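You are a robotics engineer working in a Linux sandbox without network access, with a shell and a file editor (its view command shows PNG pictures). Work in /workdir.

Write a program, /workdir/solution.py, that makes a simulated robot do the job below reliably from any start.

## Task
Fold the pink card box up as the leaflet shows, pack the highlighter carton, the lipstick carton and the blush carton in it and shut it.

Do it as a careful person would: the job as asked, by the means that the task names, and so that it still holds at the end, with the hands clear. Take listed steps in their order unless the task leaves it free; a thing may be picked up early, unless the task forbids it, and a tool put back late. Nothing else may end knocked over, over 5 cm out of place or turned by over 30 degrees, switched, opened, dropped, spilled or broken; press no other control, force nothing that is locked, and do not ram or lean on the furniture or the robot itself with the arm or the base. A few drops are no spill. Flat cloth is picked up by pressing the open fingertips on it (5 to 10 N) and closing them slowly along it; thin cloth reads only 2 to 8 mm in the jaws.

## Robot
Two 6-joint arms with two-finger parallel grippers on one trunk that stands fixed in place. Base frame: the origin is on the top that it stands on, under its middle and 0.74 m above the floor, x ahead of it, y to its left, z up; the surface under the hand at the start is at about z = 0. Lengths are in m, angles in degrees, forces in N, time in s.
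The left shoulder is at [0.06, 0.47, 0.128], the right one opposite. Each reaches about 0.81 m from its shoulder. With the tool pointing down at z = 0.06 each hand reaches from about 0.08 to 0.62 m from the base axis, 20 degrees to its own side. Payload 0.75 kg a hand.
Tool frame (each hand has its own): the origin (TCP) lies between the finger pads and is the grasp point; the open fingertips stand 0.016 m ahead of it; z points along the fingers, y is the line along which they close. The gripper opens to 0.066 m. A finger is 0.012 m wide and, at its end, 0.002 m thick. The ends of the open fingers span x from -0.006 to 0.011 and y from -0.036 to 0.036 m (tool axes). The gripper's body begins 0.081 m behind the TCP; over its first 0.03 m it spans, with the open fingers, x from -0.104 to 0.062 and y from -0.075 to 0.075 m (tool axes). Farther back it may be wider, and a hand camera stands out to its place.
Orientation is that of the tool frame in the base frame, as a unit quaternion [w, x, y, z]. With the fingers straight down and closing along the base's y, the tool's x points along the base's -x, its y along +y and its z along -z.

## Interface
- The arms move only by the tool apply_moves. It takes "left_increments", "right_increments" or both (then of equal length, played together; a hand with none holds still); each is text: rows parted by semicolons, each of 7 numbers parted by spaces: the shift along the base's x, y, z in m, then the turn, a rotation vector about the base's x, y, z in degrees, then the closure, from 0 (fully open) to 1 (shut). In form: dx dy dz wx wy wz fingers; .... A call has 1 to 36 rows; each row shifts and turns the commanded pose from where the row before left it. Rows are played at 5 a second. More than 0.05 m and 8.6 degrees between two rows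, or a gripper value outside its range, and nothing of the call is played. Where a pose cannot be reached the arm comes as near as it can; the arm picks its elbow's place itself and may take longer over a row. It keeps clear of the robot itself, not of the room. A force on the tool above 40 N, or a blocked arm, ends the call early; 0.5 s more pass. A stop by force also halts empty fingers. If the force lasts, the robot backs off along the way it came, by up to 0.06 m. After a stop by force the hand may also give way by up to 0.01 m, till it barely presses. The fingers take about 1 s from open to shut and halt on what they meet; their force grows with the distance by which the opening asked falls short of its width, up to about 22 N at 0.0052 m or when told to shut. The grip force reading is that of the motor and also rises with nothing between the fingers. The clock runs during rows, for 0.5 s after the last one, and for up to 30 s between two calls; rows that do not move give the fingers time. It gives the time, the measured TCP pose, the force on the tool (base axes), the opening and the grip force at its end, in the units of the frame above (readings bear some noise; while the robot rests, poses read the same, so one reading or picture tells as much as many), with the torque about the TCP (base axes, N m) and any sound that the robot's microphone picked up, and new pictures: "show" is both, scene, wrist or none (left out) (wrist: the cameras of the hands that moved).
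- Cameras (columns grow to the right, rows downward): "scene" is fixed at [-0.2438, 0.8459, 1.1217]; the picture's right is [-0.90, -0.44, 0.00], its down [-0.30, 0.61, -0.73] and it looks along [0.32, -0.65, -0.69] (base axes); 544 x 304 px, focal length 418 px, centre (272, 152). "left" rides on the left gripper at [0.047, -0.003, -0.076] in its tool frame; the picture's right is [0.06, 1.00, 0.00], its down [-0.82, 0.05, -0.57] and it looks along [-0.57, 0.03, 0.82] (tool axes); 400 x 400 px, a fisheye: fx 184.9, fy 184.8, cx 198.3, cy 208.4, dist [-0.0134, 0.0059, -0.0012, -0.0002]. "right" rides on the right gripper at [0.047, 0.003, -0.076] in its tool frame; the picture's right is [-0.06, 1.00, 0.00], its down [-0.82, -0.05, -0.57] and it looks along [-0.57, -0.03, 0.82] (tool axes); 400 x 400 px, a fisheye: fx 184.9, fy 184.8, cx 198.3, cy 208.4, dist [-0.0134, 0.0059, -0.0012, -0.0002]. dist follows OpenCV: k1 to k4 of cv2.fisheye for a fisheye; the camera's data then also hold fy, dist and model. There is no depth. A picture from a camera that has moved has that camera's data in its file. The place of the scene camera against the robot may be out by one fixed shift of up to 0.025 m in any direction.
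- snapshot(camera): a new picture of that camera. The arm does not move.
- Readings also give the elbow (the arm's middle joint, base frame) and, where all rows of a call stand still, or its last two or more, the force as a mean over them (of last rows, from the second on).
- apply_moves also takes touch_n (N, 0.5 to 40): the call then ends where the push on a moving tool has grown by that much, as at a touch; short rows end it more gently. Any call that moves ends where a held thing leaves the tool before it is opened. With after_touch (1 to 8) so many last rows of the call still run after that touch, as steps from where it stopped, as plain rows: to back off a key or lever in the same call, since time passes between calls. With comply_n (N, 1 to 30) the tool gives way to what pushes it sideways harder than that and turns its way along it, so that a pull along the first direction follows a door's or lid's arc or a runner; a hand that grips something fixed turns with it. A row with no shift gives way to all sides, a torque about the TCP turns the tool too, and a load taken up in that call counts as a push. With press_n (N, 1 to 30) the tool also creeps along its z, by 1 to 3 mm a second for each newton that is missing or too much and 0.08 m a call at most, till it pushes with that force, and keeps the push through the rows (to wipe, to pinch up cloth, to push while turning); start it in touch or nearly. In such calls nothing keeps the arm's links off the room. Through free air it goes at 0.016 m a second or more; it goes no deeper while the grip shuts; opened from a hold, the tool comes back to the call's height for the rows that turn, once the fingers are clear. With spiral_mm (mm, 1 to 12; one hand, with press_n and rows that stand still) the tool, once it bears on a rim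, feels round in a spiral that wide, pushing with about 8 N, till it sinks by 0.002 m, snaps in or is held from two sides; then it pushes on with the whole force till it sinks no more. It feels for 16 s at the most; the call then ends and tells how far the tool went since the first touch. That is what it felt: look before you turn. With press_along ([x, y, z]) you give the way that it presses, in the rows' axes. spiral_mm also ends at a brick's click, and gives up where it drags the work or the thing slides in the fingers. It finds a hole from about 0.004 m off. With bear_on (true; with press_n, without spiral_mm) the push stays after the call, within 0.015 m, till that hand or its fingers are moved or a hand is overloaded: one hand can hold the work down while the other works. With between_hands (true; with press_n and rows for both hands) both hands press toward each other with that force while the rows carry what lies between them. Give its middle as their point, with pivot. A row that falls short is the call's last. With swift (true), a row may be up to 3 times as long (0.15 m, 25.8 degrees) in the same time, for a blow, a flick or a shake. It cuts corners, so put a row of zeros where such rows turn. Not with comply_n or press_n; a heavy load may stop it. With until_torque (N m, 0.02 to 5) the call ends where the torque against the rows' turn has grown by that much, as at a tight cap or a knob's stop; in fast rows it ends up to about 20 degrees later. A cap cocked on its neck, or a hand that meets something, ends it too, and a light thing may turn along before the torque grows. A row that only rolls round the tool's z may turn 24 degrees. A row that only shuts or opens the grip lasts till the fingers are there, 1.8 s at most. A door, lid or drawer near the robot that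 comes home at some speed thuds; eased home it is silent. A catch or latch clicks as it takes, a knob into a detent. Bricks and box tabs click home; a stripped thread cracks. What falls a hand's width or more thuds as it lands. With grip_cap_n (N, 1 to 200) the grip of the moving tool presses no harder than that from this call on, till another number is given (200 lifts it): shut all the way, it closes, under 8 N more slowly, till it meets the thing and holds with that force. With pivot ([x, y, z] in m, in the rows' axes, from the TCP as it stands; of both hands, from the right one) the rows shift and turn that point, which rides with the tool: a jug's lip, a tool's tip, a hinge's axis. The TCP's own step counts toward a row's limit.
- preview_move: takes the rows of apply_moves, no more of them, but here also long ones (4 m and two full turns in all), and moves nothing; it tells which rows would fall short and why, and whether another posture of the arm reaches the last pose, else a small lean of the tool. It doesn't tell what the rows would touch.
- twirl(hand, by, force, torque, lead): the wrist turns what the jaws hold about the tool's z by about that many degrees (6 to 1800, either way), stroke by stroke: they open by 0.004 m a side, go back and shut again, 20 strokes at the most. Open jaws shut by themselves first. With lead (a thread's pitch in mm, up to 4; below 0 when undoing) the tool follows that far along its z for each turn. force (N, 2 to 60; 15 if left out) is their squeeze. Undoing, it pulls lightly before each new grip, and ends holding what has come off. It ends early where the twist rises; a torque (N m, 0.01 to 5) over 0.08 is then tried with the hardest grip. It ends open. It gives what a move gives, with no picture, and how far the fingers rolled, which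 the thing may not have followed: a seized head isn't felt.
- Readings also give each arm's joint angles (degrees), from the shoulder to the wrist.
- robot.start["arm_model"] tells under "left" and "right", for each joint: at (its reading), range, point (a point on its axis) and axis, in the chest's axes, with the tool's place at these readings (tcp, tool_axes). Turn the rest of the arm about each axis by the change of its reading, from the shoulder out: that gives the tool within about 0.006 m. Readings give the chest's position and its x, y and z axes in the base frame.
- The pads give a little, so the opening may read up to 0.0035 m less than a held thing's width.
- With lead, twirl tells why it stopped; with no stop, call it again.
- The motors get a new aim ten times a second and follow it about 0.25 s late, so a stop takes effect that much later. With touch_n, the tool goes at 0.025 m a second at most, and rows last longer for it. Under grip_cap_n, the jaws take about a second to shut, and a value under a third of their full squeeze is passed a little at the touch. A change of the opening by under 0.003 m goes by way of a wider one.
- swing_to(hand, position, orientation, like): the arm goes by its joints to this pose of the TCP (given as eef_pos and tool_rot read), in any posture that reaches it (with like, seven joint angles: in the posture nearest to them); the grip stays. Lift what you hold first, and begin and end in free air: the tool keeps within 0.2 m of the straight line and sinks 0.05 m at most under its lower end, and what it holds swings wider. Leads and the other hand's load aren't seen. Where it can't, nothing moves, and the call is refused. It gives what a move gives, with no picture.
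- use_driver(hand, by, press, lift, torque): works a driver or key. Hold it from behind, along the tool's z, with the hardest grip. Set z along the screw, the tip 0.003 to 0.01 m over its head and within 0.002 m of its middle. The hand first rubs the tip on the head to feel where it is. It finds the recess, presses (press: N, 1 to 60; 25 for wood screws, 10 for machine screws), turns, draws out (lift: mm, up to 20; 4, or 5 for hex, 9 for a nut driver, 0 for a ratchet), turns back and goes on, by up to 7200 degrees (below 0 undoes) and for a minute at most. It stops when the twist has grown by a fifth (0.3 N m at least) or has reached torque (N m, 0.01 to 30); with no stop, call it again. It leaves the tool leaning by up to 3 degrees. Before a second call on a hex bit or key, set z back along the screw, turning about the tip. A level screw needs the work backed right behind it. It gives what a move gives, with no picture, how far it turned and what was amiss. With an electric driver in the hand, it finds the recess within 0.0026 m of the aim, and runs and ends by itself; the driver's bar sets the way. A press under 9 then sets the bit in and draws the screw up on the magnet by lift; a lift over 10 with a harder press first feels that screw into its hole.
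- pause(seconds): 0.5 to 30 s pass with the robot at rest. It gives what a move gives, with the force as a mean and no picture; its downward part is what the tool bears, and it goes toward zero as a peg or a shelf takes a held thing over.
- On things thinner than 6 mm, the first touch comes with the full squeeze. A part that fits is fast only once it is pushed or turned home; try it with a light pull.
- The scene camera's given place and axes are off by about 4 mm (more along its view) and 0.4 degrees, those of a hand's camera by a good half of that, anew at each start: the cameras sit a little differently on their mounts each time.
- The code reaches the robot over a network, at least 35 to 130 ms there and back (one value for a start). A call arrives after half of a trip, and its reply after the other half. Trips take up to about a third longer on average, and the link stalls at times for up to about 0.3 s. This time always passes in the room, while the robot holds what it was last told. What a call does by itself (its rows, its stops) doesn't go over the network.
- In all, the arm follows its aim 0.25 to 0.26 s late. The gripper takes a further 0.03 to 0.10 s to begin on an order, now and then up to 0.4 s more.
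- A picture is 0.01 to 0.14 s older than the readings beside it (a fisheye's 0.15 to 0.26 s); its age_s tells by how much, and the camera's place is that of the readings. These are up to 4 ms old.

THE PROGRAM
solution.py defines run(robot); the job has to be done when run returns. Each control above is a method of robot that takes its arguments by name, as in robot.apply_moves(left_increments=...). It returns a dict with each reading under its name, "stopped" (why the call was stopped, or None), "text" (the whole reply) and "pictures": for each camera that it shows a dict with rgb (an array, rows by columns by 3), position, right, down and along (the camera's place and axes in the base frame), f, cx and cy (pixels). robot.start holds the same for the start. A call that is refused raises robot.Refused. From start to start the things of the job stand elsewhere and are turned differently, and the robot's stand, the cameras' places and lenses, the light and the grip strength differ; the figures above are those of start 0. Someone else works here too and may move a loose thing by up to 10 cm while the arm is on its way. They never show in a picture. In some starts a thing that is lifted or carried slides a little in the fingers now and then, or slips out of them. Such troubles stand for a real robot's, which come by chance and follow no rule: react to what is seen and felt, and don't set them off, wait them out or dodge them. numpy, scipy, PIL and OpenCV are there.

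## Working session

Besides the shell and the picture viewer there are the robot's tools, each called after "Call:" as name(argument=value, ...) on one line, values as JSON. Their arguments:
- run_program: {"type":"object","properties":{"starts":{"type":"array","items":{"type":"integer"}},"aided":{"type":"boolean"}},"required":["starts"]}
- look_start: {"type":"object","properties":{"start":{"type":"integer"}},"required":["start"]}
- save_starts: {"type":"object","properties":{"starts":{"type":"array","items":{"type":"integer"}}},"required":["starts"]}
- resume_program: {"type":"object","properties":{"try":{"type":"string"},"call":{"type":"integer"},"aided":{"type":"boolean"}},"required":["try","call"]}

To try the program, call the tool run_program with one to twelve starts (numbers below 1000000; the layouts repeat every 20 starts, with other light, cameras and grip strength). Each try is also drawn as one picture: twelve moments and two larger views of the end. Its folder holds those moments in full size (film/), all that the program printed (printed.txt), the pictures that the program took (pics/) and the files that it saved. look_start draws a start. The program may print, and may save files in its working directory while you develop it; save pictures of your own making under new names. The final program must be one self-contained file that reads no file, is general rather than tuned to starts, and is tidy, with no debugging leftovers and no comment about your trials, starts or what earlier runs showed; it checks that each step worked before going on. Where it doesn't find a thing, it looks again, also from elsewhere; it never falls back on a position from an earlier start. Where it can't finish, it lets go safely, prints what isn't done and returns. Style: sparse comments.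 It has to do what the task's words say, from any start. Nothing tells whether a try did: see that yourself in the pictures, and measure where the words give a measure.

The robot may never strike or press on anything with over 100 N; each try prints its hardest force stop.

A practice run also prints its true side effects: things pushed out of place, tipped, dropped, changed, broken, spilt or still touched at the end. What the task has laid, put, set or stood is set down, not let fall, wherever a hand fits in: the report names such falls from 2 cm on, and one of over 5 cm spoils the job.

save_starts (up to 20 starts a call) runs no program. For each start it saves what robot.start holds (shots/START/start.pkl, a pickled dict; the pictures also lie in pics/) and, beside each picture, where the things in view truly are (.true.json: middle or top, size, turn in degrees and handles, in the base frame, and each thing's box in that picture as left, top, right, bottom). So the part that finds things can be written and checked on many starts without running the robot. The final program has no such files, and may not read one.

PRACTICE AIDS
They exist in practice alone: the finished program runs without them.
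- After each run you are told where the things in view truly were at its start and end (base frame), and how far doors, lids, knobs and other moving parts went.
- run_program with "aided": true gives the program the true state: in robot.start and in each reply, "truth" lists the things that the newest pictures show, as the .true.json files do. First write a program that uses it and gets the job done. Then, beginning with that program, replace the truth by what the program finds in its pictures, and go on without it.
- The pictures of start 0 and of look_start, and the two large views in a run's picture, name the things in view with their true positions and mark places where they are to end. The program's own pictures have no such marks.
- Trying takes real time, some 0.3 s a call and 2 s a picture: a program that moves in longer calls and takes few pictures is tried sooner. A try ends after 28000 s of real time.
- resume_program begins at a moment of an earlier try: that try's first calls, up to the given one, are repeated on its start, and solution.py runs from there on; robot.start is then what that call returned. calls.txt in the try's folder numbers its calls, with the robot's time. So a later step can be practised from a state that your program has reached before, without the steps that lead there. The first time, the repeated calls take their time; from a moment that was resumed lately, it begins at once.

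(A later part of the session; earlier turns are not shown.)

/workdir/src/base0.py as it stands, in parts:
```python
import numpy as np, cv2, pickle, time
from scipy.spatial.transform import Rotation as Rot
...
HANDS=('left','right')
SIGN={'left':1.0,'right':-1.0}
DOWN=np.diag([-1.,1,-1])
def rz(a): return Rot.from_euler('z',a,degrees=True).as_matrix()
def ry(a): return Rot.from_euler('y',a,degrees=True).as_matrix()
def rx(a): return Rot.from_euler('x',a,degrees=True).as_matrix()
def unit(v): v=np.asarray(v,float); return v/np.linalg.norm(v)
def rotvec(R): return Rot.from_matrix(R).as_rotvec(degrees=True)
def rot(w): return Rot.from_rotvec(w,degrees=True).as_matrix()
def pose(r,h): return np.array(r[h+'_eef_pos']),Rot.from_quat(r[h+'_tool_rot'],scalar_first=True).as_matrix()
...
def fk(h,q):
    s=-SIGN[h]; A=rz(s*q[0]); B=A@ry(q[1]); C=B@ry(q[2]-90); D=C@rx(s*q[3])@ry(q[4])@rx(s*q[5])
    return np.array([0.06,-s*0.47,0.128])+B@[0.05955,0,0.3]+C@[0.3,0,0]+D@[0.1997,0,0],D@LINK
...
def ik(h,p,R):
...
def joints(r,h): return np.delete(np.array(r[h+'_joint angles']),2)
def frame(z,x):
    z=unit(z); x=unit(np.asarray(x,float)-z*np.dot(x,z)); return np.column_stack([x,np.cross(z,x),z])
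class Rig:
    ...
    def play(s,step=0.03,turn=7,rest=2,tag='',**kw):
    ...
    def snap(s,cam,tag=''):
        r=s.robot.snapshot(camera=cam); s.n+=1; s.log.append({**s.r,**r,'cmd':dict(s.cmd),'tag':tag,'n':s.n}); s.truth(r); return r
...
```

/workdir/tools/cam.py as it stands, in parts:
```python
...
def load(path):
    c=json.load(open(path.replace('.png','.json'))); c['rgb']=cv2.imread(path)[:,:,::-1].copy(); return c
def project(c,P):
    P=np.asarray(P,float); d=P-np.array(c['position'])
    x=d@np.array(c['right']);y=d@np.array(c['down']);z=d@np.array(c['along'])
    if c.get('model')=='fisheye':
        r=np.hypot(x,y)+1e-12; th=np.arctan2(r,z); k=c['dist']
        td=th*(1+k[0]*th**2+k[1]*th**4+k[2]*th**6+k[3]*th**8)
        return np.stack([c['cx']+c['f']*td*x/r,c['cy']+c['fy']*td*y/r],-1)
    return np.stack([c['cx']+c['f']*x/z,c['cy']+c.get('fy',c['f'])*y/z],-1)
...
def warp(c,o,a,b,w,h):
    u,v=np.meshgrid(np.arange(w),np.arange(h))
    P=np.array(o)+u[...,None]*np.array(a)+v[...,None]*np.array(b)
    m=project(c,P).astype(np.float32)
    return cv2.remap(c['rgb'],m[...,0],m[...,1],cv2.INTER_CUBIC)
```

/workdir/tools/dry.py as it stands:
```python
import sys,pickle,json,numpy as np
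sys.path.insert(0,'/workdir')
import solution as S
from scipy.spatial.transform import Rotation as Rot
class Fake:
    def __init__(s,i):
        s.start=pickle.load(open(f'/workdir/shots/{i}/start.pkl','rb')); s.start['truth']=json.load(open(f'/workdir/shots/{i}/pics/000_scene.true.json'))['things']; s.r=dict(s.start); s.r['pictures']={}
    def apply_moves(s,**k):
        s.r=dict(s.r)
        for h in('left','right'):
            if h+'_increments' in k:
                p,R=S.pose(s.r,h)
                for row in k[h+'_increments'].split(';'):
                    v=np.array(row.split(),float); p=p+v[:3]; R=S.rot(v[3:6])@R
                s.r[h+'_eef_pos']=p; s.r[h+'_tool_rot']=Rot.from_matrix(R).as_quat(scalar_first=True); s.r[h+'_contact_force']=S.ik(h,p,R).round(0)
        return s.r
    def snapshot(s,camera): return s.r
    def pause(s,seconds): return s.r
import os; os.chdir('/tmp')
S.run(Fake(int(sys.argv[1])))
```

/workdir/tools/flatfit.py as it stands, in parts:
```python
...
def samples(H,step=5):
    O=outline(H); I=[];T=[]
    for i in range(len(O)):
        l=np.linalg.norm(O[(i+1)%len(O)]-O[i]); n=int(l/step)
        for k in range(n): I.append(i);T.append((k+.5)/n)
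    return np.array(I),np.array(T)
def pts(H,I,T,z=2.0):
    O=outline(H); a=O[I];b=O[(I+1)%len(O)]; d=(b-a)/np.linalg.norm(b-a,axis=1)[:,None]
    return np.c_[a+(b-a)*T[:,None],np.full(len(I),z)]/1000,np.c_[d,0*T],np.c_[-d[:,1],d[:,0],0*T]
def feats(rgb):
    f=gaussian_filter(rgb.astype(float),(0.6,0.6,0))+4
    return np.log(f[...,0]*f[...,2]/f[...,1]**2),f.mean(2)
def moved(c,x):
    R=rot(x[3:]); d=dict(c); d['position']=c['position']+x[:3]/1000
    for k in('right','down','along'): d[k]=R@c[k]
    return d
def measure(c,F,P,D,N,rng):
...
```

View /workdir/v/a.png

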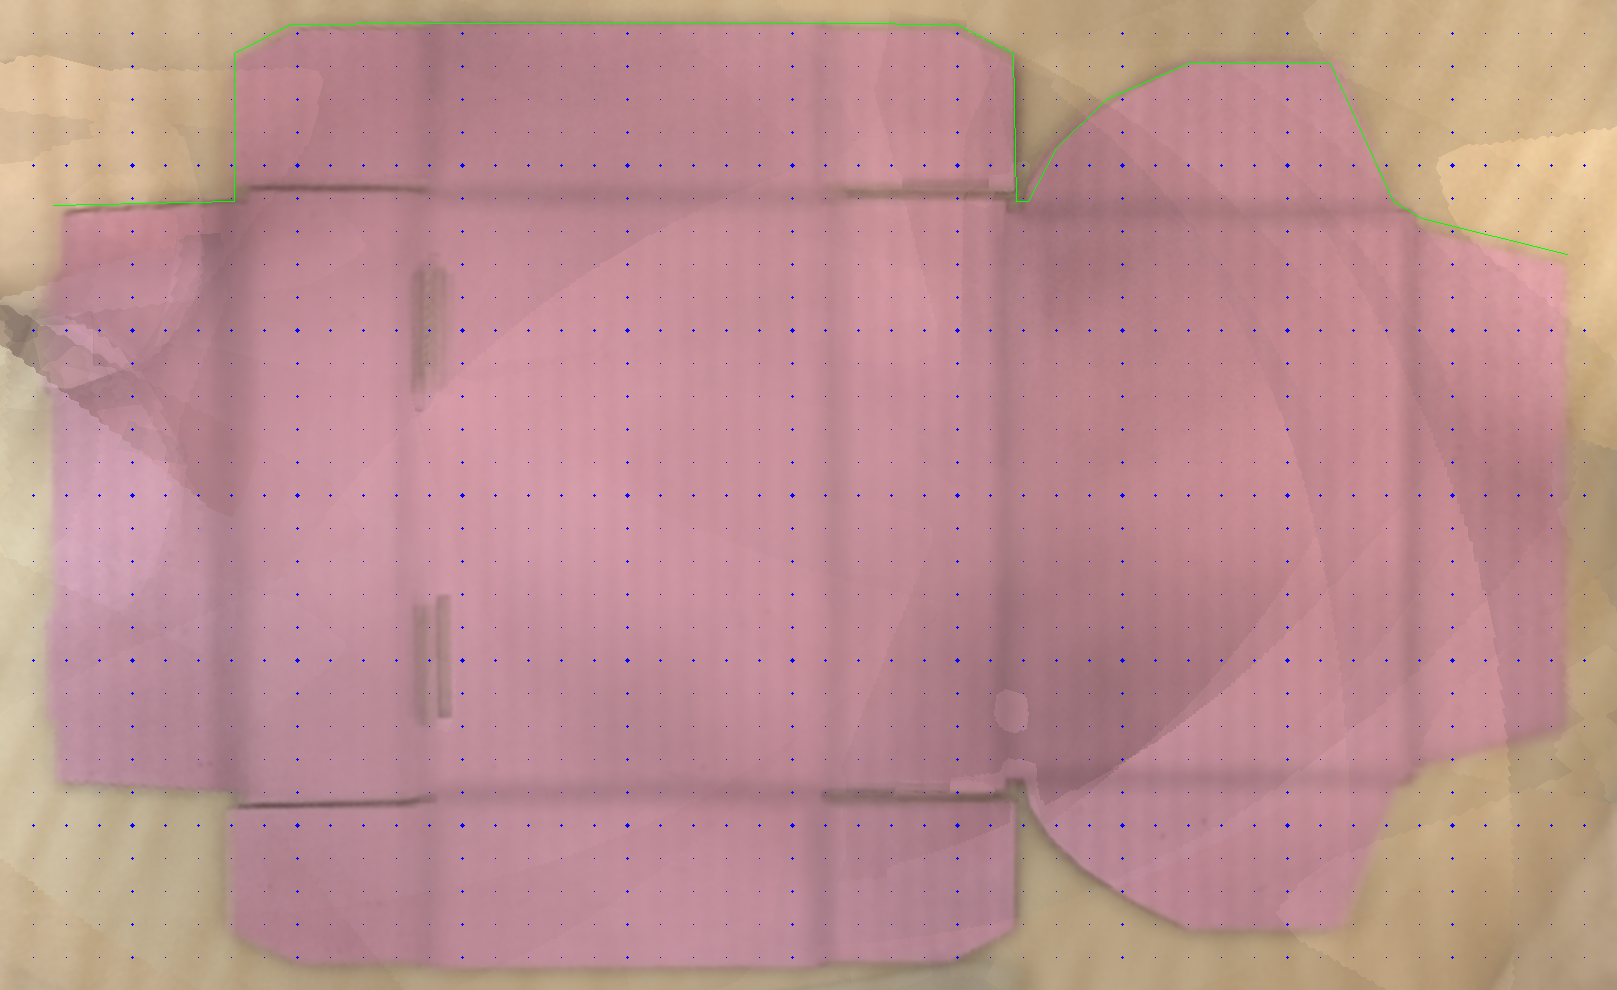

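```bash
cd /workdir; cat > tools/ba.py <<'EOF'
import sys; sys.path.insert(0,'/workdir/tools')
from flatfit import *
Q=np.load('v/truepose.npy'); V=pickle.load(open('v/V.pkl','rb'))
H=np.array([(-174,30),(-176,32),(-176,64),(-174,66),(-174,87),(-124,88),(-119,91),(-119,134),(-102,142.7),(-63,142.7),(-62.6,143.7),(62.6,143.7),(63,142.7),(100,142.7),(117,134),(117,93),(121.5,88),(125,99),(133,109),(149,121),(170,131.5),(216,131.5),(233,87.5),(240.7,87.2),(240.7,83),(284.7,72)],float)
CR=[((-65.5,-25),(-65.5,25)),((-65.5,72),(-65.5,86)),((-65.5,-72),(-65.5,-86)),((65.5,-85),(65.5,85)),((118.3,-80),(118.3,80)),((240.7,-75),(240.7,75))]+[((a[0],a[1]*s),(b[0],b[1]*s)) for s in(1,-1) for a,b in(((-55,91),(55,91)),((128,87.2),(226,87.2)),((62.8,99),(62.8,137)),((-62.8,99),(-62.8,137)))]
CP=[];CN=[]
for a,b in CR:
    a=np.array(a);b=np.array(b);n=max(1,int(np.linalg.norm(b-a)/8));d=unit(b-a)
    for k in range(n): CP.append(np.r_[a+(b-a)*(k+.5)/n,2]/1000);CN.append([-d[1],d[0],0])
CP=np.array(CP);CN=np.array(CN)
def crease(c,F,P,N):
    s=np.arange(-9,9.1,0.5)/1000; D=np.cross(N,[0,0,1])
    S=project(c,P[:,None,None]+N[:,None,None]*s[None,:,None,None]+D[:,None,None]*np.arange(-4,4.1,1)[None,None,:,None]/1000)
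    l=map_coordinates(F[1],[S[...,1],S[...,0]],order=1); p=map_coordinates(F[0],[S[...,1],S[...,0]],order=1)
    ok=(l.min((1,2))>60)&(p.min((1,2))>F[2]); l=np.log(l.mean(2)+1)
    from scipy.ndimage import gaussian_filter1d as g
    l-=l[:,:1]+(l[:,-1:]-l[:,:1])*np.linspace(0,1,len(s)); r=g(l,4,axis=1,order=2,mode='nearest'); j=r[:,9:-9].argmax(1)+9; i=np.arange(len(P))
    ok&=(j>9)&(j<len(s)-10)&(r[i,j]>0.0005); o=s[j]+0.0005*0.5*(r[i,j-1]-r[i,j+1])/(r[i,j-1]-2*r[i,j]+r[i,j+1]-1e-12)
    m=project(c,P+N*o[:,None]); t=project(c,P+D*1e-4)-project(c,P); t/=np.linalg.norm(t,axis=1)[:,None]
    return ok,m,np.c_[-t[:,1],t[:,0]]
I,T=samples(H,4); H0=H.copy()
for v in V:
    F=feats(v['c']['rgb']); v['F']=F+(np.percentile(F[0][F[1]>70],92)-0.25,)
for it in range(8):
    A=np.eye(H.size)*0.3;g=0.3*(H-H0).ravel(); keep=[]; tot=[]
    for v in V:
        q=Q[v['st']];B=rz(q[2]);o=np.r_[q[:2]/1000,0];c=v['c']
        P,D,N=pts(H,I,T); ok,m,n=measure(moved(c,v['x']),v['F'],P@B.T+o,D@B.T,N@B.T,3)
        o2,m2,n2=crease(moved(c,v['x']),v['F'],CP@B.T+o,CN@B.T); m=np.r_[m[ok],m2[o2]];n=np.r_[n[ok],n2[o2]]
        f=lambda y:((project(moved(c,y[:6]),np.r_[pts(y[6:].reshape(-1,2),I,T)[0][ok],CP[o2]]@B.T+o)-m)*n).sum(1)
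        y=np.r_[v['x'],H.ravel()]; r=f(y); J=np.array([(f(y+e*1e-3)-r)/1e-3 for e in np.eye(len(y))]).T; w=1/(1+(r/0.6)**2)
        M=J.T@(J*w[:,None]); b=J.T@(w*r); Mi=np.linalg.inv(M[:6,:6]+np.eye(6)*1e-3)
        A+=M[6:,6:]-M[6:,:6]@Mi@M[:6,6:]; g+=b[6:]-M[6:,:6]@Mi@b[:6]; keep.append((Mi,M[:6,6:],b[:6])); tot+=list(np.abs(r)); v['cov']=Mi*0.3**2
    d=-np.linalg.solve(A,g); H+=d.reshape(-1,2)
    for v,(Mi,C,b) in zip(V,keep): v['x']=v['x']-Mi@(b+C@d)
    print(it,np.median(tot))
print(H.round(1).tolist())
for v in V: del v['F']
pickle.dump(V,open('v/V2.pkl','wb'))
EOF
time python3 tools/ba.py; cat > tools/errs.py <<'EOF'
import sys; sys.path.insert(0,'/workdir/tools')
from flatfit import *
np.set_printoptions(precision=1)
V=pickle.load(open('v/V2.pkl','rb'))
for v in V[:45]:
    h=v['h'];p,R=pose(v['r'],h);c=v['c'];x=v['x'];W=rot(x[3:]); pt=c['position']+x[:3]/1000+W@(p-c['position'])
    print(v['st'],h[0],joints(v['r'],h).round(0),'dp',(pt-p)*1000,'w',x[3:],'wt',R.T@x[3:],'dq',joints(v['r'],h)-ik(h,*v['r']['cmd'][h][:2]))
EOF
python3 tools/errs.py
```

```text
0 0.45960885899317355
1 0.15263517076838612
2 0.1316479282316378
3 0.13063117987726955
4 0.13126716956922482
5 0.1310508400497511
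6 0.13151150395026293
7 0.13154815457798524
[[-174.8, 30.0], [-176.8, 32.0], [-177.2, 64.0], [-175.2, 66.1], [-174.0, 86.0], [-124.5, 88.7], [-122.0, 88.4], [-122.7, 132.0], [-102.2, 142.1], [-63.0, 142.1], [-62.6, 143.8], [62.6, 143.9], [63.0, 142.3], [102.2, 142.3], [122.2, 132.2], [122.1, 92.9], [123.7, 87.2], [127.2, 97.9], [134.6, 108.2], [150.0, 120.0], [173.4, 132.4], [218.4, 132.4], [235.7, 88.5], [241.5, 87.2], [241.6, 83.1], [286.4, 71.0]]
17 l [62.  9. 84.  0. 87. -8.] dp [ 1.1 -9.4 -2.8] w [ 0.2 -2.6 -2.4] wt [-2.5 -0.7  2.5] dq [-0.3 -0.4  0.6  0.  -0.2  0. ]
17 l [67. 25. 76.  0. 80. -3.] dp [-0.  -9.7 -3.6] w [-0.1 -2.5 -2.8] wt [-2.3 -0.9  2.8] dq [ 0.1 -0.6  1.2  0.  -0.3  0.2]
17 l [69. 26. 74. -0. 80. 59.] dp [ 3.8 -8.6 -3.2] w [-0.  -2.4 -2.6] wt [-0.4 -2.4  2.6] dq [-0.1 -0.1  0.7 -0.4  0.1 -0. ]
17 l [ 66.  21.  86.   5.  56. 134.] dp [ 1.2 -2.7 -4. ] w [-0.2 -3.  -2.8] wt [ 2.1 -0.3  3.6] dq [-0.   1.9 -1.4 -0.8  2.1  0.4]
17 l [ 68.  18. 102.  17.  25. 125.] dp [-1.7 -4.5 -3.8] w [-0.2 -3.4 -2.9] wt [1.2 0.2 4.3] dq [-0.1  1.7 -1.1 -2.7  2.1  2.6]
17 l [ 68.  17. 103.  17.  23.  55.] dp [-0.8 -9.1 -0.1] w [ 0.1 -3.4 -2.8] wt [ 0.4 -1.   4.3] dq [ 0.1  1.2 -0.1 -2.3  0.2  2.5]
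17 l [ 68.  26.  81.   8.  45. -16.] dp [ -4.4 -10.5   0.2] w [-0.1 -3.4 -2.6] wt [-1.6 -0.7  3.9] dq [-0.4 -0.3  1.3  0.6 -0.6 -0.6]
17 l [ 58.  28.  78.  10.  57. -95.] dp [-6.3 -5.7 -3.6] w [ 0.1 -3.2 -2.6] wt [-1.1  1.8  3.5] dq [-0.5  0.1  0.1  1.   0.8 -0.7]
17 l [  58.   22.  101.   34.   27. -139.] dp [-8.5 -5.  -4.5] w [ 0.4 -3.5 -2.6] wt [-0.2  1.2  4.2] dq [-0.6  1.4 -0.7 -0.3  2.2  0.1]
17 l [ 68.  26.  83. -27.  64. -19.] dp [ -2.9 -11.8  -1.1] w [ 0.4 -2.4 -3.4] wt [-2.5 -0.8  3.3] dq [-0.6 -0.4  1.   0.6 -0.5 -1. ]
17 l [54. 22. 90. 28. 69.  2.] dp [ 0.4 -7.6 -6.3] w [ 0.  -2.9 -2.6] wt [-2.2 -0.8  3.1] dq [ 0.1  1.   0.2 -0.6 -0.1  0.3]
17 l [52. 33. 71.  0. 77. -8.] dp [ 0.4 -8.8 -3.7] w [ 0.5 -2.5 -2.8] wt [-2.5 -0.8  2.8] dq [-0.2 -0.2  0.8  0.4 -0.1 -0.3]
17 l [ 80.  16. 100.   0.  66. -10.] dp [ -3.2 -10.3  -4. ] w [-0.7 -2.2 -3.3] wt [-2.3 -0.7  3.2] dq [-0.4  1.  -0.3  0.2  0.3 -0.4]
17 l [ 77.  18.  97.   4.  56. -74.] dp [-6.8 -7.  -3.1] w [-0.5 -2.6 -3.3] wt [-1.5  1.6  3.7] dq [-0.5 -0.3  0.5  0.9  1.  -0.7]
17 l [62. 10. 84.  0. 87. -8.] dp [ 1.2 -9.3 -2.8] w [ 0.2 -2.5 -2.5] wt [-2.5 -0.7  2.5] dq [-0.2  1.   0.3  0.1 -0.1 -0.2]
17 r [ 57.  -1.  97.   0.  84. -12.] dp [-1.  -0.1 -0.4] w [ 0.7  1.6 -3.4] wt [-1.8 -0.1  3.4] dq [-0.3 -0.4  1.   0.2 -0.3 -0.2]
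17 r [63. 15. 92.  0. 74. -7.] dp [-0.  -0.8 -0.5] w [ 0.4  1.6 -3.7] wt [-1.7  0.1  3.7] dq [-0.3 -0.6  1.8  0.2 -0.4 -0.4]
17 r [66. 15. 91. -0. 74. 56.] dp [ 1.8 -3.  -0.8] w [ 0.3  1.2 -3.6] wt [-0.5  1.2  3.6] dq [-0.1 -0.2  0.9 -0.1 -0.3 -0.3]
17 r [ 63.  10. 101.   7.  51. 129.] dp [ 2.6 -6.3 -1.1] w [ 0.3  2.3 -3.8] wt [1.  0.4 4.3] dq [ 0.1  1.2 -0.5 -0.8  1.1  0.3]
17 r [ 65.   8. 116.  25.  21. 115.] dp [ 5.2 -7.1 -2. ] w [ 0.4  3.  -3.6] wt [ 0.2 -0.   4.7] dq [ 0.3  1.2 -0.7 -4.7  1.   4.9]
17 r [ 65.   8. 117.  29.  20.  41.] dp [ 6.3 -5.8  0.3] w [ 0.7  3.  -3.4] wt [-0.2  0.2  4.5] dq [ 0.2  0.8  0.3 -0.8 -0.2  0.9]
17 r [ 65.  16.  96.  12.  40. -22.] dp [ 2.6 -2.8  0.4] w [ 0.7  3.  -3.3] wt [-1.1 -0.3  4.3] dq [-0.6 -0.1  1.   1.3  0.  -1.1]
17 r [  55.   18.   93.   11.   52. -101.] dp [-1.  -2.5  0.2] w [ 0.5  2.6 -3.6] wt [-0.3 -1.3  4.2] dq [-0.3  0.2  0.2  0.5  1.  -0.5]
17 r [  53.   14.  113.   43.   26. -152.] dp [ 1.8 -4.5 -0. ] w [ 0.6  3.2 -3.3] wt [ 0.2 -0.6  4.6] dq [-0.1  1.4 -0.8 -2.2  1.8  1.9]
17 r [ 65.  16.  98. -28.  58. -20.] dp [-0.1 -3.4 -3. ] w [ 1.4  1.7 -3.7] wt [-1.7  0.1  3.9] dq [-0.6 -0.2  0.8  1.  -0.2 -1.4]
17 r [ 49.  14. 102.  29.  68.  -5.] dp [3.  0.1 2.1] w [-0.1  2.1 -3.6] wt [-1.7 -0.1  3.9] dq [-0.1  1.   0.2 -0.1  0.1 -0.1]
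17 r [ 48.  24.  86.   0.  71. -13.] dp [ 0.6 -0.6  0.1] w [ 0.8  1.4 -3.7] wt [-1.6 -0.   3.7] dq [-0.1 -0.2  1.1  0.5 -0.3 -0.3]
17 r [ 78.   5. 114.   0.  62. -12.] dp [-0.6 -1.9 -0.9] w [-0.1  1.4 -4. ] wt [-1.5  0.1  4. ] dq [-0.4  0.7 -0.   0.4  0.3 -0.7]
17 r [ 76.   9. 111.   4.  52. -77.] dp [-1.6 -4.2 -0.8] w [-0.   2.2 -4. ] wt [-0.7 -1.3  4.3] dq [-0.3 -0.   0.6  0.5  0.8 -1. ]
17 r [ 58.   0.  97.   0.  84. -13.] dp [-1.1 -0.  -0.5] w [ 0.6  1.6 -3.4] wt [-1.7 -0.1  3.4] dq [-0.2  0.8  0.7  0.4 -0.1 -0.6]
2 l [62.  9. 84.  0. 87. -8.] dp [ 3.3 -0.6  0.5] w [-0.3  0.1 -3.9] wt [ 0.1 -0.2  3.9] dq [-0.3 -0.3  0.9  0.2 -0.4  0. ]
2 l [66. 25. 76.  0. 80. -4.] dp [ 2.8 -1.1  0.2] w [-0.3  0.1 -4. ] wt [ 0.2 -0.2  4. ] dq [-0.1 -0.4  1.2  0.1 -0.2 -0.1]
2 l [69. 26. 75. -1. 80. 59.] dp [1.1 0.6 0.5] w [-0.2 -0.1 -3.9] wt [ 0.2 -0.2  3.9] dq [ 0.1 -0.2  0.9 -0.6 -0.   0.1]
2 l [ 66.  21.  87.   5.  56. 135.] dp [-2.   0.9 -0.4] w [-0.2 -1.4 -3.8] wt [0.4 0.3 4. ] dq [ 0.2  1.9 -1.2 -1.1  1.9  1.1]
2 l [ 69.  18. 102.  16.  25. 127.] dp [-2.4  0.  -0.9] w [ 0.2 -2.6 -3.1] wt [0.4 0.1 4. ] dq [ 0.4  1.6 -1.3 -4.1  2.1  4.4]
2 l [ 69.  17. 103.  17.  23.  56.] dp [ 0.2 -0.4 -0.8] w [ 0.2 -2.6 -3. ] wt [ 0.3 -0.2  3.9] dq [ 0.4  1.1  0.  -2.5  0.1  2.9]
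2 l [ 68.  26.  81.   9.  45. -16.] dp [ 2.  -1.1  0.9] w [-0.2 -1.9 -3.6] wt [ 0.2 -0.5  4. ] dq [-0.4 -0.4  1.4  0.8 -0.5 -0.4]
2 l [ 58.  28.  78.  10.  57. -95.] dp [ 0.5 -2.9  0.7] w [-0.1 -1.2 -3.8] wt [-0.1 -0.2  4. ] dq [-0.5  0.2  0.1  1.2  1.  -0.7]
2 l [  58.   22.  100.   35.   27. -140.] dp [-0.8 -2.6  1.1] w [ 0.2 -2.4 -3.1] wt [-0.1 -0.   3.9] dq [-0.5  1.6 -0.9  0.6  2.3 -1. ]
2 l [ 68.  26.  83. -27.  64. -20.] dp [ 2.1 -2.3  0.9] w [ 1.4  0.1 -3.7] wt [ 0.  -0.4  3.9] dq [-0.5 -0.7  1.5  0.6 -0.8 -1.1]
2 l [54. 22. 90. 28. 69.  2.] dp [ 1.8 -0.2 -1.1] w [-1.5 -1.1 -3.5] wt [ 0.1 -0.   4. ] dq [-0.   0.8  0.4 -0.3 -0.3  0.2]
2 l [52. 32. 71.  0. 77. -8.] dp [ 2.4 -0.6 -0.7] w [-0.3 -0.1 -3.9] wt [-0.  -0.3  3.9] dq [-0.  -0.6  1.6  0.3 -0.5  0.2]
2 l [ 80.  15. 100.   0.  66. -10.] dp [ 2.1 -2.   0.3] w [-0.3  0.3 -4. ] wt [ 0.2 -0.2  4. ] dq [-0.2  0.4  0.4  0.1  0.1 -0.3]
2 l [ 78.  18.  97.   3.  56. -74.] dp [-0.4 -3.5  1. ] w [-0.  -0.5 -4. ] wt [ 0.1 -0.1  4. ] dq [-0.3 -0.4  1.   0.8  0.3 -0.8]
2 l [62. 10. 84.  0. 87. -8.] dp [ 3.  -0.8  0.2] w [-0.2  0.1 -3.9] wt [ 0.1 -0.1  4. ] dq [ 0.   0.7  0.9 -0.  -0.3 -0.2]
real	0m13.358s
user	0m24.094s
sys	0m0.405s
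```

```bash
cd /workdir; cat > tools/errs2.py <<'EOF'
import sys; sys.path.insert(0,'/workdir/tools')
from flatfit import *
np.set_printoptions(precision=2)
V=pickle.load(open('v/V2.pkl','rb'))
def grav(h,q):
    p,R=fk(h,q); s=-SIGN[h]; A=rz(s*q[0]); B=A@ry(q[1]); C=B@ry(q[2]-90); D=C@rx(s*q[3])
    S=np.zeros(3);E=B@[0.06,0,0.3];W=E+C@[0.3,0,0]; G=W+R@[-0.015,0,0.07]
    ms=[(0.79,B@[0.02,0,0.21]),(0.74,E+C@[0.19,0,0]),(0.95,G)]
    t=lambda o,ax,k:sum(np.cross(x-o,[0,0,-9.81*m])@ax for m,x in ms[k:])
    return np.array([0,t(S,A[:,1],0),t(E,A[:,1],1),t(W,s*C[:,0],2),t(W,D[:,1],2),t(W,s*R[:,2],2)])
def resid(v,o,m,k,bx):
    h=v['h'];p,R=pose(v['r'],h);c=v['c'];x=v['x']; q=v['q']
    p2,R2=fk(h,q+o+k*v['g']); pc=p2+R2@(R.T@(c['position']-p)+m[:3]/1000); W=R2@rot(m[3:])@R.T
    Bz=rz(bx[2]); pc=Bz@(pc-[0.2,0,0])+[0.2+bx[0]/1000,bx[1]/1000,0]; W=Bz@W
    e=np.r_[(pc-c['position'])*1000-x[:3],rotvec(W)-x[3:]]
    tip=e[:3]+np.cross(np.radians(e[3:]),p-c['position'])*1000
    return e,tip
for v in V:
    v['q']=ik(v['h'],*pose(v['r'],v['h'])); v['g']=grav(v['h'],v['q']); v['L']=np.linalg.cholesky(np.linalg.inv(v['cov']*4+np.diag([.2,.2,.2,.1,.1,.1])**2)).T
print('joint vs pose',np.mean([v['q']-joints(v['r'],v['h']) for v in V],0),np.std([v['q']-joints(v['r'],v['h']) for v in V],0))
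G=[(st,h) for st in(17,2,10) for h in HANDS]
for usek in (0,1):
    def f(y,show=False):
        r=[]
        for i,g in enumerate(G):
            E=[(v['L'],)+resid(v,y[i*12:i*12+6],y[i*12+6:i*12+12],y[72:78]*usek,y[78+i//2*3:81+i//2*3]) for v in V if (v['st'],v['h'])==g]
            r+=[L@e for L,e,t in E]; r.append(y[i*12:i*12+12]/[3,3,3,3,3,5,2,2,2,.3,.3,.3])
            if show: print(g,'off',y[i*12:i*12+6],'mount',y[i*12+6:i*12+12],'tip rms',np.std([t for L,e,t in E],0),np.std([e[3:] for L,e,t in E],0))
        return np.r_[np.concatenate(r),y[72:78]/3,y[78:]/0.3]
    s=least_squares(f,np.zeros(87),loss='soft_l1',max_nfev=12); f(s.x,True); print(s.cost,s.x[72:])
EOF
time python3 tools/errs2.py
```

```text
joint vs pose [-0.01 -0.01  0.02  0.01 -0.03  0.05] [0.04 0.04 0.06 0.12 0.08 0.13]
(17, 'left') off [ 1.18  0.79 -0.56 -2.26 -1.4  -0.43] mount [-1.41 -0.73  0.05 -0.06  0.05  1.01] tip rms [1.88 1.38 0.85] [0.11 0.09 0.06]
(17, 'right') off [-0.91 -0.11  0.4   1.68  0.23  1.86] mount [-1.18  1.01 -0.34 -0.1  -0.26  0.87] tip rms [0.55 0.82 0.34] [0.1  0.05 0.07]
(2, 'left') off [ 0.09  0.08 -0.19 -0.2  -0.02 -2.61] mount [-0.26  1.75  0.18  0.15 -0.15  1.08] tip rms [1.11 0.78 0.49] [0.13 0.11 0.07]
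(2, 'right') off [-0.72  0.19 -0.09  1.55  0.61  0.95] mount [ 0.56 -0.34  0.11 -0.03 -0.1   1.15] tip rms [0.28 0.41 0.4 ] [0.13 0.11 0.12]
(10, 'left') off [ 1.05  0.77 -0.84 -3.58  0.17 -0.68] mount [-0.88  0.15  0.06 -0.24 -0.16  0.49] tip rms [0.85 0.62 0.53] [0.1  0.18 0.08]
(10, 'right') off [ 1.53  0.54 -0.63 -2.12 -1.9   0.71] mount [-1.18  0.89  0.26 -0.16 -0.33 -0.04] tip rms [1.21 0.75 0.48] [0.17 0.1  0.15]
490.8053643996817 [ 0.   -0.   -0.   -0.    0.    0.   -0.09 -0.31  0.28  0.41 -0.02 -0.1  -0.27 -0.23 -0.47]
(17, 'left') off [ 1.1   0.74 -0.31 -1.76 -1.02 -0.48] mount [-0.63 -0.32  0.16 -0.34 -0.05  0.73] tip rms [2.44 1.86 0.94] [0.19 0.29 0.09]
(17, 'right') off [-0.84 -0.06  0.57  1.6   0.44  1.26] mount [-0.55  0.26 -0.18 -0.15 -0.33  0.97] tip rms [1.08 1.46 0.5 ] [0.15 0.16 0.09]
(2, 'left') off [ 0.09 -0.17  0.42 -0.47 -0.1  -1.89] mount [-0.07  0.69  0.03  0.16 -0.16  1.28] tip rms [1.62 1.55 0.83] [0.16 0.22 0.11]
(2, 'right') off [-0.77  0.13  0.38  1.4   0.5   0.77] mount [ 0.31 -0.26  0.01 -0.05 -0.02  0.94] tip rms [0.57 0.93 0.47] [0.11 0.23 0.17]
(10, 'left') off [ 0.86  0.53 -0.27 -2.74  0.07 -0.91] mount [-0.42  0.2   0.05 -0.89 -0.03  0.71] tip rms [1.47 0.97 0.85] [0.44 0.45 0.21]
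(10, 'right') off [ 1.33  0.6  -0.44 -1.46 -1.63  0.07] mount [-0.54  0.37  0.19  0.13 -0.42 -0.22] tip rms [1.72 1.13 0.72] [0.36 0.23 0.27]
1036.0975048992887 [-0.    0.02 -0.11 -0.04 -0.28 -0.01 -0.05 -0.25 -0.14  0.17  0.1  -0.5  -0.11 -0.04 -0.7 ]
real	0m29.682s
user	0m31.672s
sys	0m0.094s
```

```bash
cd /workdir; python3 - <<'EOF'
s=open('src/base0.py').read()
s=s.replace("def rz(a): return Rot.from_euler('z',a,degrees=True).as_matrix()","def cs(a): return math.cos(math.radians(a)),math.sin(math.radians(a))\ndef rz(a): c,s=cs(a); return np.array([[c,-s,0],[s,c,0],[0,0,1]])")
s=s.replace("def ry(a): return Rot.from_euler('y',a,degrees=True).as_matrix()","def ry(a): c,s=cs(a); return np.array([[c,0,s],[0,1,0],[-s,0,c]])")
s=s.replace("def rx(a): return Rot.from_euler('x',a,degrees=True).as_matrix()","def rx(a): c,s=cs(a); return np.array([[1,0,0],[0,c,-s],[0,s,c]])").replace("pickle, time","pickle, time, math")
open('src/base0.py','w').write(s)
s=open('tools/errs2.py').read()
s=s.replace("loss='soft_l1',max_nfev=12","method='lm',max_nfev=700")
open('tools/errs2.py','w').write(s)
EOF
time python3 tools/errs2.py
```

```text
joint vs pose [-0.01 -0.01  0.02  0.01 -0.03  0.05] [0.04 0.04 0.06 0.12 0.08 0.13]
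(17, 'left') off [ 1.13  0.26 -0.23 -2.33 -1.17 -1.56] mount [-4.47 -1.51  2.82 -0.02  0.05  0.04] tip rms [0.26 0.36 0.32] [0.12 0.05 0.05]
(17, 'right') off [-0.97 -0.24  0.58  1.67  0.14  2.65] mount [-1.98  0.55 -0.4  -0.09 -0.21 -0.  ] tip rms [0.32 0.36 0.3 ] [0.09 0.06 0.08]
(2, 'left') off [ 0.12  0.02 -0.09 -0.08 -0.09 -3.9 ] mount [-0.6   2.55  0.28  0.2  -0.08 -0.03] tip rms [0.38 0.38 0.34] [0.13 0.06 0.05]
(2, 'right') off [-0.72  0.11 -0.06  1.5   0.61  2.23] mount [ 0.69 -1.07  0.71 -0.06 -0.1   0.03] tip rms [0.24 0.33 0.39] [0.12 0.08 0.11]
(10, 'left') off [ 1.02  0.59 -0.75 -3.75  0.29 -1.27] mount [-1.85  0.17  0.99 -0.07 -0.14 -0.01] tip rms [0.43 0.47 0.39] [0.09 0.12 0.11]
(10, 'right') off [ 1.47  0.39 -0.7  -2.34 -1.69  0.92] mount [-2.62  1.91  1.57 -0.23 -0.28 -0.05] tip rms [0.44 0.44 0.26] [0.13 0.1  0.07]
277.12206611616006 [ 0.    0.    0.    0.    0.    0.   -0.71 -0.26  0.45  0.26 -0.15  0.06 -0.94 -0.94 -0.33]
(17, 'left') off [ 1.13  0.26 -0.08 -2.33 -1.18 -1.57] mount [-4.46 -1.52  2.83 -0.02  0.06  0.04] tip rms [0.26 0.36 0.3 ] [0.12 0.05 0.05]
(17, 'right') off [-0.98 -0.24  0.73  1.68  0.13  2.64] mount [-1.97  0.56 -0.38 -0.08 -0.21 -0.  ] tip rms [0.32 0.36 0.29] [0.09 0.06 0.08]
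(2, 'left') off [ 0.11  0.02  0.06 -0.08 -0.1  -3.91] mount [-0.59  2.54  0.28  0.2  -0.07 -0.03] tip rms [0.37 0.38 0.34] [0.13 0.06 0.05]
(2, 'right') off [-0.73  0.11  0.09  1.51  0.6   2.22] mount [ 0.7  -1.07  0.73 -0.06 -0.09  0.03] tip rms [0.24 0.34 0.37] [0.12 0.08 0.11]
(10, 'left') off [ 1.02  0.59 -0.6  -3.75  0.28 -1.28] mount [-1.84  0.16  1.   -0.07 -0.14 -0.01] tip rms [0.43 0.46 0.39] [0.09 0.12 0.11]
(10, 'right') off [ 1.46  0.39 -0.55 -2.34 -1.69  0.91] mount [-2.61  1.91  1.59 -0.23 -0.27 -0.05] tip rms [0.43 0.46 0.27] [0.13 0.1  0.07]
275.5594885552863 [ 0.    0.   -0.04 -0.05  0.06 -0.08 -0.75 -0.25  0.45  0.23 -0.15  0.06 -0.97 -0.93 -0.33]
real	0m13.905s
user	0m13.847s
sys	0m0.118s
```

```bash
cd /workdir
cat > tools/fing.py <<'EOF'
import sys; sys.path.insert(0,'/workdir/tools')
from flatfit import *
out=[]
for h in HANDS:
    row=[]
    for i in (0,1,2,3,10,17):
        im=cv2.imread(f'shots/{i}/pics/000_{h}.png'); m=cv2.resize(im[155:215,120:280],None,fx=5,fy=3,interpolation=cv2.INTER_CUBIC)
        for x in (20,140): cv2.line(m,(x*5,0),(x*5,200),(0,255,0))
        cv2.line(m,(0,45),(800,45),(0,255,0)); row.append(m[:110])
    out.append(np.vstack(row))
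cv2.imwrite('v/a.png',np.hstack(out))
L=pickle.load(open('runs/004_start2/log.pkl','rb'))
ims=[]
for r in L:
    if r['tag']=='shut' or r['n'] in(2,19):
        h,c=list(r['pictures'].items())[0]
        if h=='left': ims.append(cv2.resize(((c['rgb'][130:,:,::-1]/255)**0.5*255).astype(np.uint8),None,fx=2,fy=2,interpolation=cv2.INTER_CUBIC))
cv2.imwrite('v/a.png',np.vstack([np.hstack(out),np.hstack(ims)]))
EOF
python3 tools/fing.py
```

```text
(no output)
```

View /workdir/v/a.png

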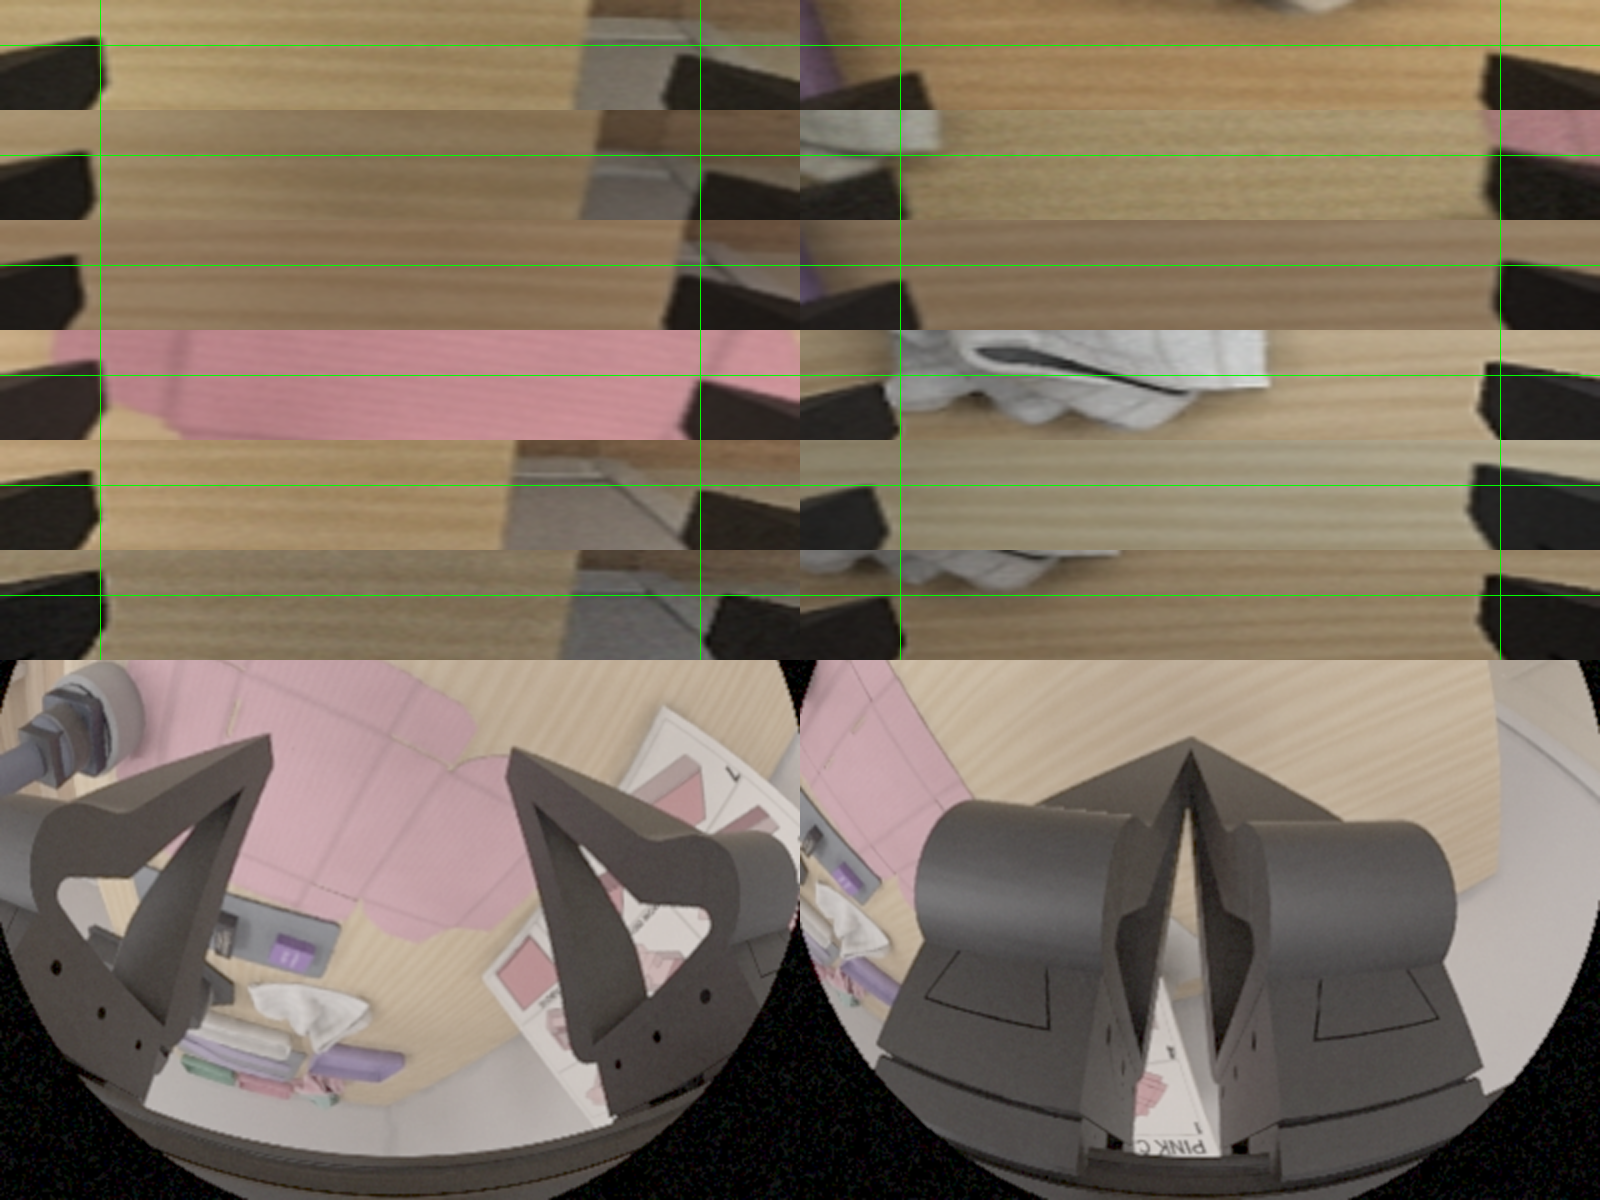

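```bash
cd /workdir; cat > exp/e4.py <<'EOF'
def main(rig):
    pr=np.array([0.2,-0.075,0.04])
    R=frame([0,-1,-0.9],[0,0,-1]); p=np.array([0.2,0.135,0.1])-R@[0.047,0,-0.076]
    rig.play(left=[([0.2,0.15,0.2],rz(-80)@ry(-30)@DOWN,0),(p,R,0)])
    rig.play(right=[([0.25,-0.2,0.15],rz(40)@DOWN,0)])
    for g,az in ((0,0),(0,-90),(1,-90),(1,0),(1,90),(1,180)):
        rig.play(right=[(pr,rz(az)@DOWN,g)],rest=8); rig.snap('left','grip')
EOF
cat src/base0.py exp/e4.py > solution.py; python3 tools/dry.py 2 | grep -v '^$' | sed 's/ e\[.*w\[[^]]*\]//' | cut -c1-150 | grep -v ' T ' | head -4
```

```text
#0 start t=0.0 | l p[396.  470.  269.8] F[0.1, 0.0, 0.2] o66.1  
#1  t=0.0 | l p[200.   47.1  84.1] F[  63.    5.  127.   83.   20. -101.] o66.1  
#2  t=0.0 | r p[ 250. -200.  150.] F[ 55.  -3. 109.  -0.  74.  15.] o66.1  
#3  t=0.0 | r p[200. -75.  40.] F[ 70.  20. 100.  -0.  60.  70.] o66.1  
```

Call:
run_program(starts=[2], aided=true)

```text
start 2: the program ran to its end; ended at 34 s after 14 calls; force stops 0; side effects: none; picture: runs/005_start2/film.png
truly, at the start (base frame, m): pink card box middle [0.192, -0.033, 0.001], turned -98.0 degrees; highlighter carton middle [0.066, -0.263, 0.017], turned -83.0 degrees; pink card box inside top [0.194, -0.034, 0.003], turned -98.0 degrees; lipstick carton middle [0.154, -0.261, 0.019], turned -94.0 degrees; blush carton middle [0.242, -0.259, 0.017], turned -97.0 degrees; white wash cloth middle [0.305, -0.442, 0.019], its own corners [[0.378, -0.394, 0.003], [0.371, -0.505, 0.003], [0.236, -0.401, 0.003], [0.378, -0.367, 0.013]], 36% lying open; lilac tray middle [0.44, -0.705, 0.018], turned -90.0 degrees; pink card box right lid wing middle [0.358, -0.165, 0.001], turned to 0.0 degrees (shut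 90.0, open 0.0); narrow work board middle [0.154, -0.261, 0.004], turned -89.0 degrees; pink card box right back ear middle [0.266, -0.162, 0.001], turned to 0.0 degrees (shut 90.0, open 0.0); white tray middle [0.125, -0.662, 0.018], turned -90.0 degrees
truly, at the end (base frame, m): pink card box middle [0.192, -0.033, 0.001], turned -98.0 degrees; highlighter carton middle [0.066, -0.263, 0.017], turned -83.0 degrees; pink card box inside top [0.194, -0.034, 0.003], turned -98.0 degrees; lipstick carton middle [0.154, -0.261, 0.019], turned -94.0 degrees; blush carton middle [0.242, -0.259, 0.017], turned -97.0 degrees; pink card box right side middle [0.176, -0.15, 0.001], turned to -0.0 degrees (shut 90.0, open 0.0); pink card box left side middle [0.209, 0.083, 0.001], turned to -0.0 degrees (shut 90.0, open 0.0); pink card box back wall middle [0.284, -0.046, 0.001], turned to -0.0 degrees (shut 90.0, open 0.0); pink card box right back ear middle [0.266, -0.162, 0.001], turned to 0.0 degrees (shut 90.0, open 0.0); pink card box front wall middle [0.101, -0.021, 0.001], turned to -0.0 degrees (shut 90.0, open 0.0); pink card box left front ear middle [0.118, 0.096, 0.001], turned to -0.0 degrees (shut 90.0, open 0.0); pink card box right front ear middle [0.085, -0.137, 0.001], turned to -0.0 degrees (shut 90.0, open 0.0); pink card box left back ear middle [0.299, 0.07, 0.001], turned to 0.0 degrees (shut 90.0, open 0.0); pink card box wall top middle [0.073, -0.016, 0.001], turned to -0.0 degrees (shut 90.0, open 0.0); pink card box inner wall middle [0.044, -0.012, 0.001], turned to -0.0 degrees (shut 90.0, open 0.0); pink card box lid middle [0.37, -0.059, 0.001], turned to -0.0 degrees (shut 90.0, open 0.0)
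truly, parts that move: pink card box right lid wing turns from 90 (shut) to 0 (open) degrees: 0 at the start, 0 to 0 on the way, 0 at the end; pink card box right back ear turns from 90 (shut) to 0 (open) degrees: 0 at the start, 0 to 0 on the way, 0 at the end; pink card box left side turns from 90 (shut) to 0 (open) degrees: -0 at the start, -0 to -0 on the way, -0 at the end; pink card box left front ear turns from 90 (shut) to 0 (open) degrees: -0 at the start, -0 to -0 on the way, -0 at the end; pink card box left back ear turns from 90 (shut) to 0 (open) degrees: 0 at the start, 0 to 0 on the way, 0 at the end; pink card box front wall turns from 90 (shut) to 0 (open) degrees: -0 at the start, -0 to -0 on the way, -0 at the end; pink card box back wall turns from 90 (shut) to 0 (open) degrees: -0 at the start, -0 to -0 on the way, -0 at the end; pink card box wall top turns from 90 (shut) to 0 (open) degrees: -0 at the start, -0 to -0 on the way, -0 at the end
x [0.192, -0.033, 0.001] yaw -98.0 tilt 0
#9  t=24.4 | r p[198.5 -78.7  35.6] e[-1.5 -3.7 -4.4] w[-1.  -0.6 -0.2] F[1.56, 4.94, -0.24] o0.0  
     T box [0.192, -0.033, 0.001] yaw -98.0 tilt 0
#11  t=29.3 | r p[197.7 -79.1  35. ] e[-2.3 -4.1 -5. ] w[-0.5  0.6  0. ] F[0.34, 0.9, -1.6] o0.0  
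     T box [0.192, -0.033, 0.001] yaw -98.0 tilt 0
#13  t=34.2 | r p[198.3 -80.5  38.6] e[-1.7 -5.5 -1.4] w[-1.3  1.1 -0.3] F[-1.56, -4.61, -0.86] o0.0  
     T box [0.192, -0.033, 0.001] yaw -98.0 tilt 0
.                                                                                                                                                                                                                                                                                                                                                                                                                                                                                                                                                                                                                                                                                                                                                                                                                                                                                                                                                                                                                                                                                                                                                                                                                                                                                                                                                                                                                                                                                                                                                                                                                                                                                                                                                                                                                                                                                                                                                                                                                                                                                .
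```

```bash
cd /workdir; cat > tools/side.py <<'EOF'
import sys; sys.path.insert(0,'/workdir/tools')
from flatfit import *
OFF={'left':[0.12,0.02,-0.09,-0.08,-0.09,-3.9],'right':[-0.72,0.11,-0.06,1.5,0.61,2.23]}; m=np.array([-0.6,2.55,0.28,0.2,-0.08,-0.03])
ims=[]
for r in pickle.load(open('runs/005_start2/log.pkl','rb')):
    if r['tag']!='grip': continue
    c=dict(r['pictures']['left']); p,R=pose(r,'left'); p2,R2=fk('left',ik('left',p,R)+OFF['left']); W=R2@rot(m[3:])@R.T
    c['position']=p2+R2@(R.T@(c['position']-p)+m[:3]/1000)
    for k in('right','down','along'): c[k]=W@c[k]
    p,R=fk('right',ik('right',*pose(r,'right'))+OFF['right']); a=R[:,0] if abs(R[0,0])>0.7 else R[:,1]; k=3000
    print((R.T@(c['position']-p)*1000).round())
    im=((warp(c,p-a*0.125-R[:,2]*0.2,a/k,R[:,2]/k,690,690)[:,:,::-1]/255)**0.5*255).astype(np.uint8)
    for x in range(-120,101,10):
        for z in range(-200,30,10): cv2.circle(im,((x+125)*3,(z+200)*3),2 if x%50==0 and z%50==0 else 1 if x%50==0 or z%50==0 else 0,(0,255,0),-1)
    ims.append(im)
cv2.imwrite('v/a.png',np.vstack([np.hstack([ims[0],ims[5]]),np.hstack([ims[1],ims[2]])]))
EOF
python3 tools/side.py
```

```text
[  9. 216. -66.]
[214. -10. -68.]
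[214. -11. -68.]
[ 12. 214. -70.]
[-215.   12.  -68.]
[ -14. -216.  -67.]
```

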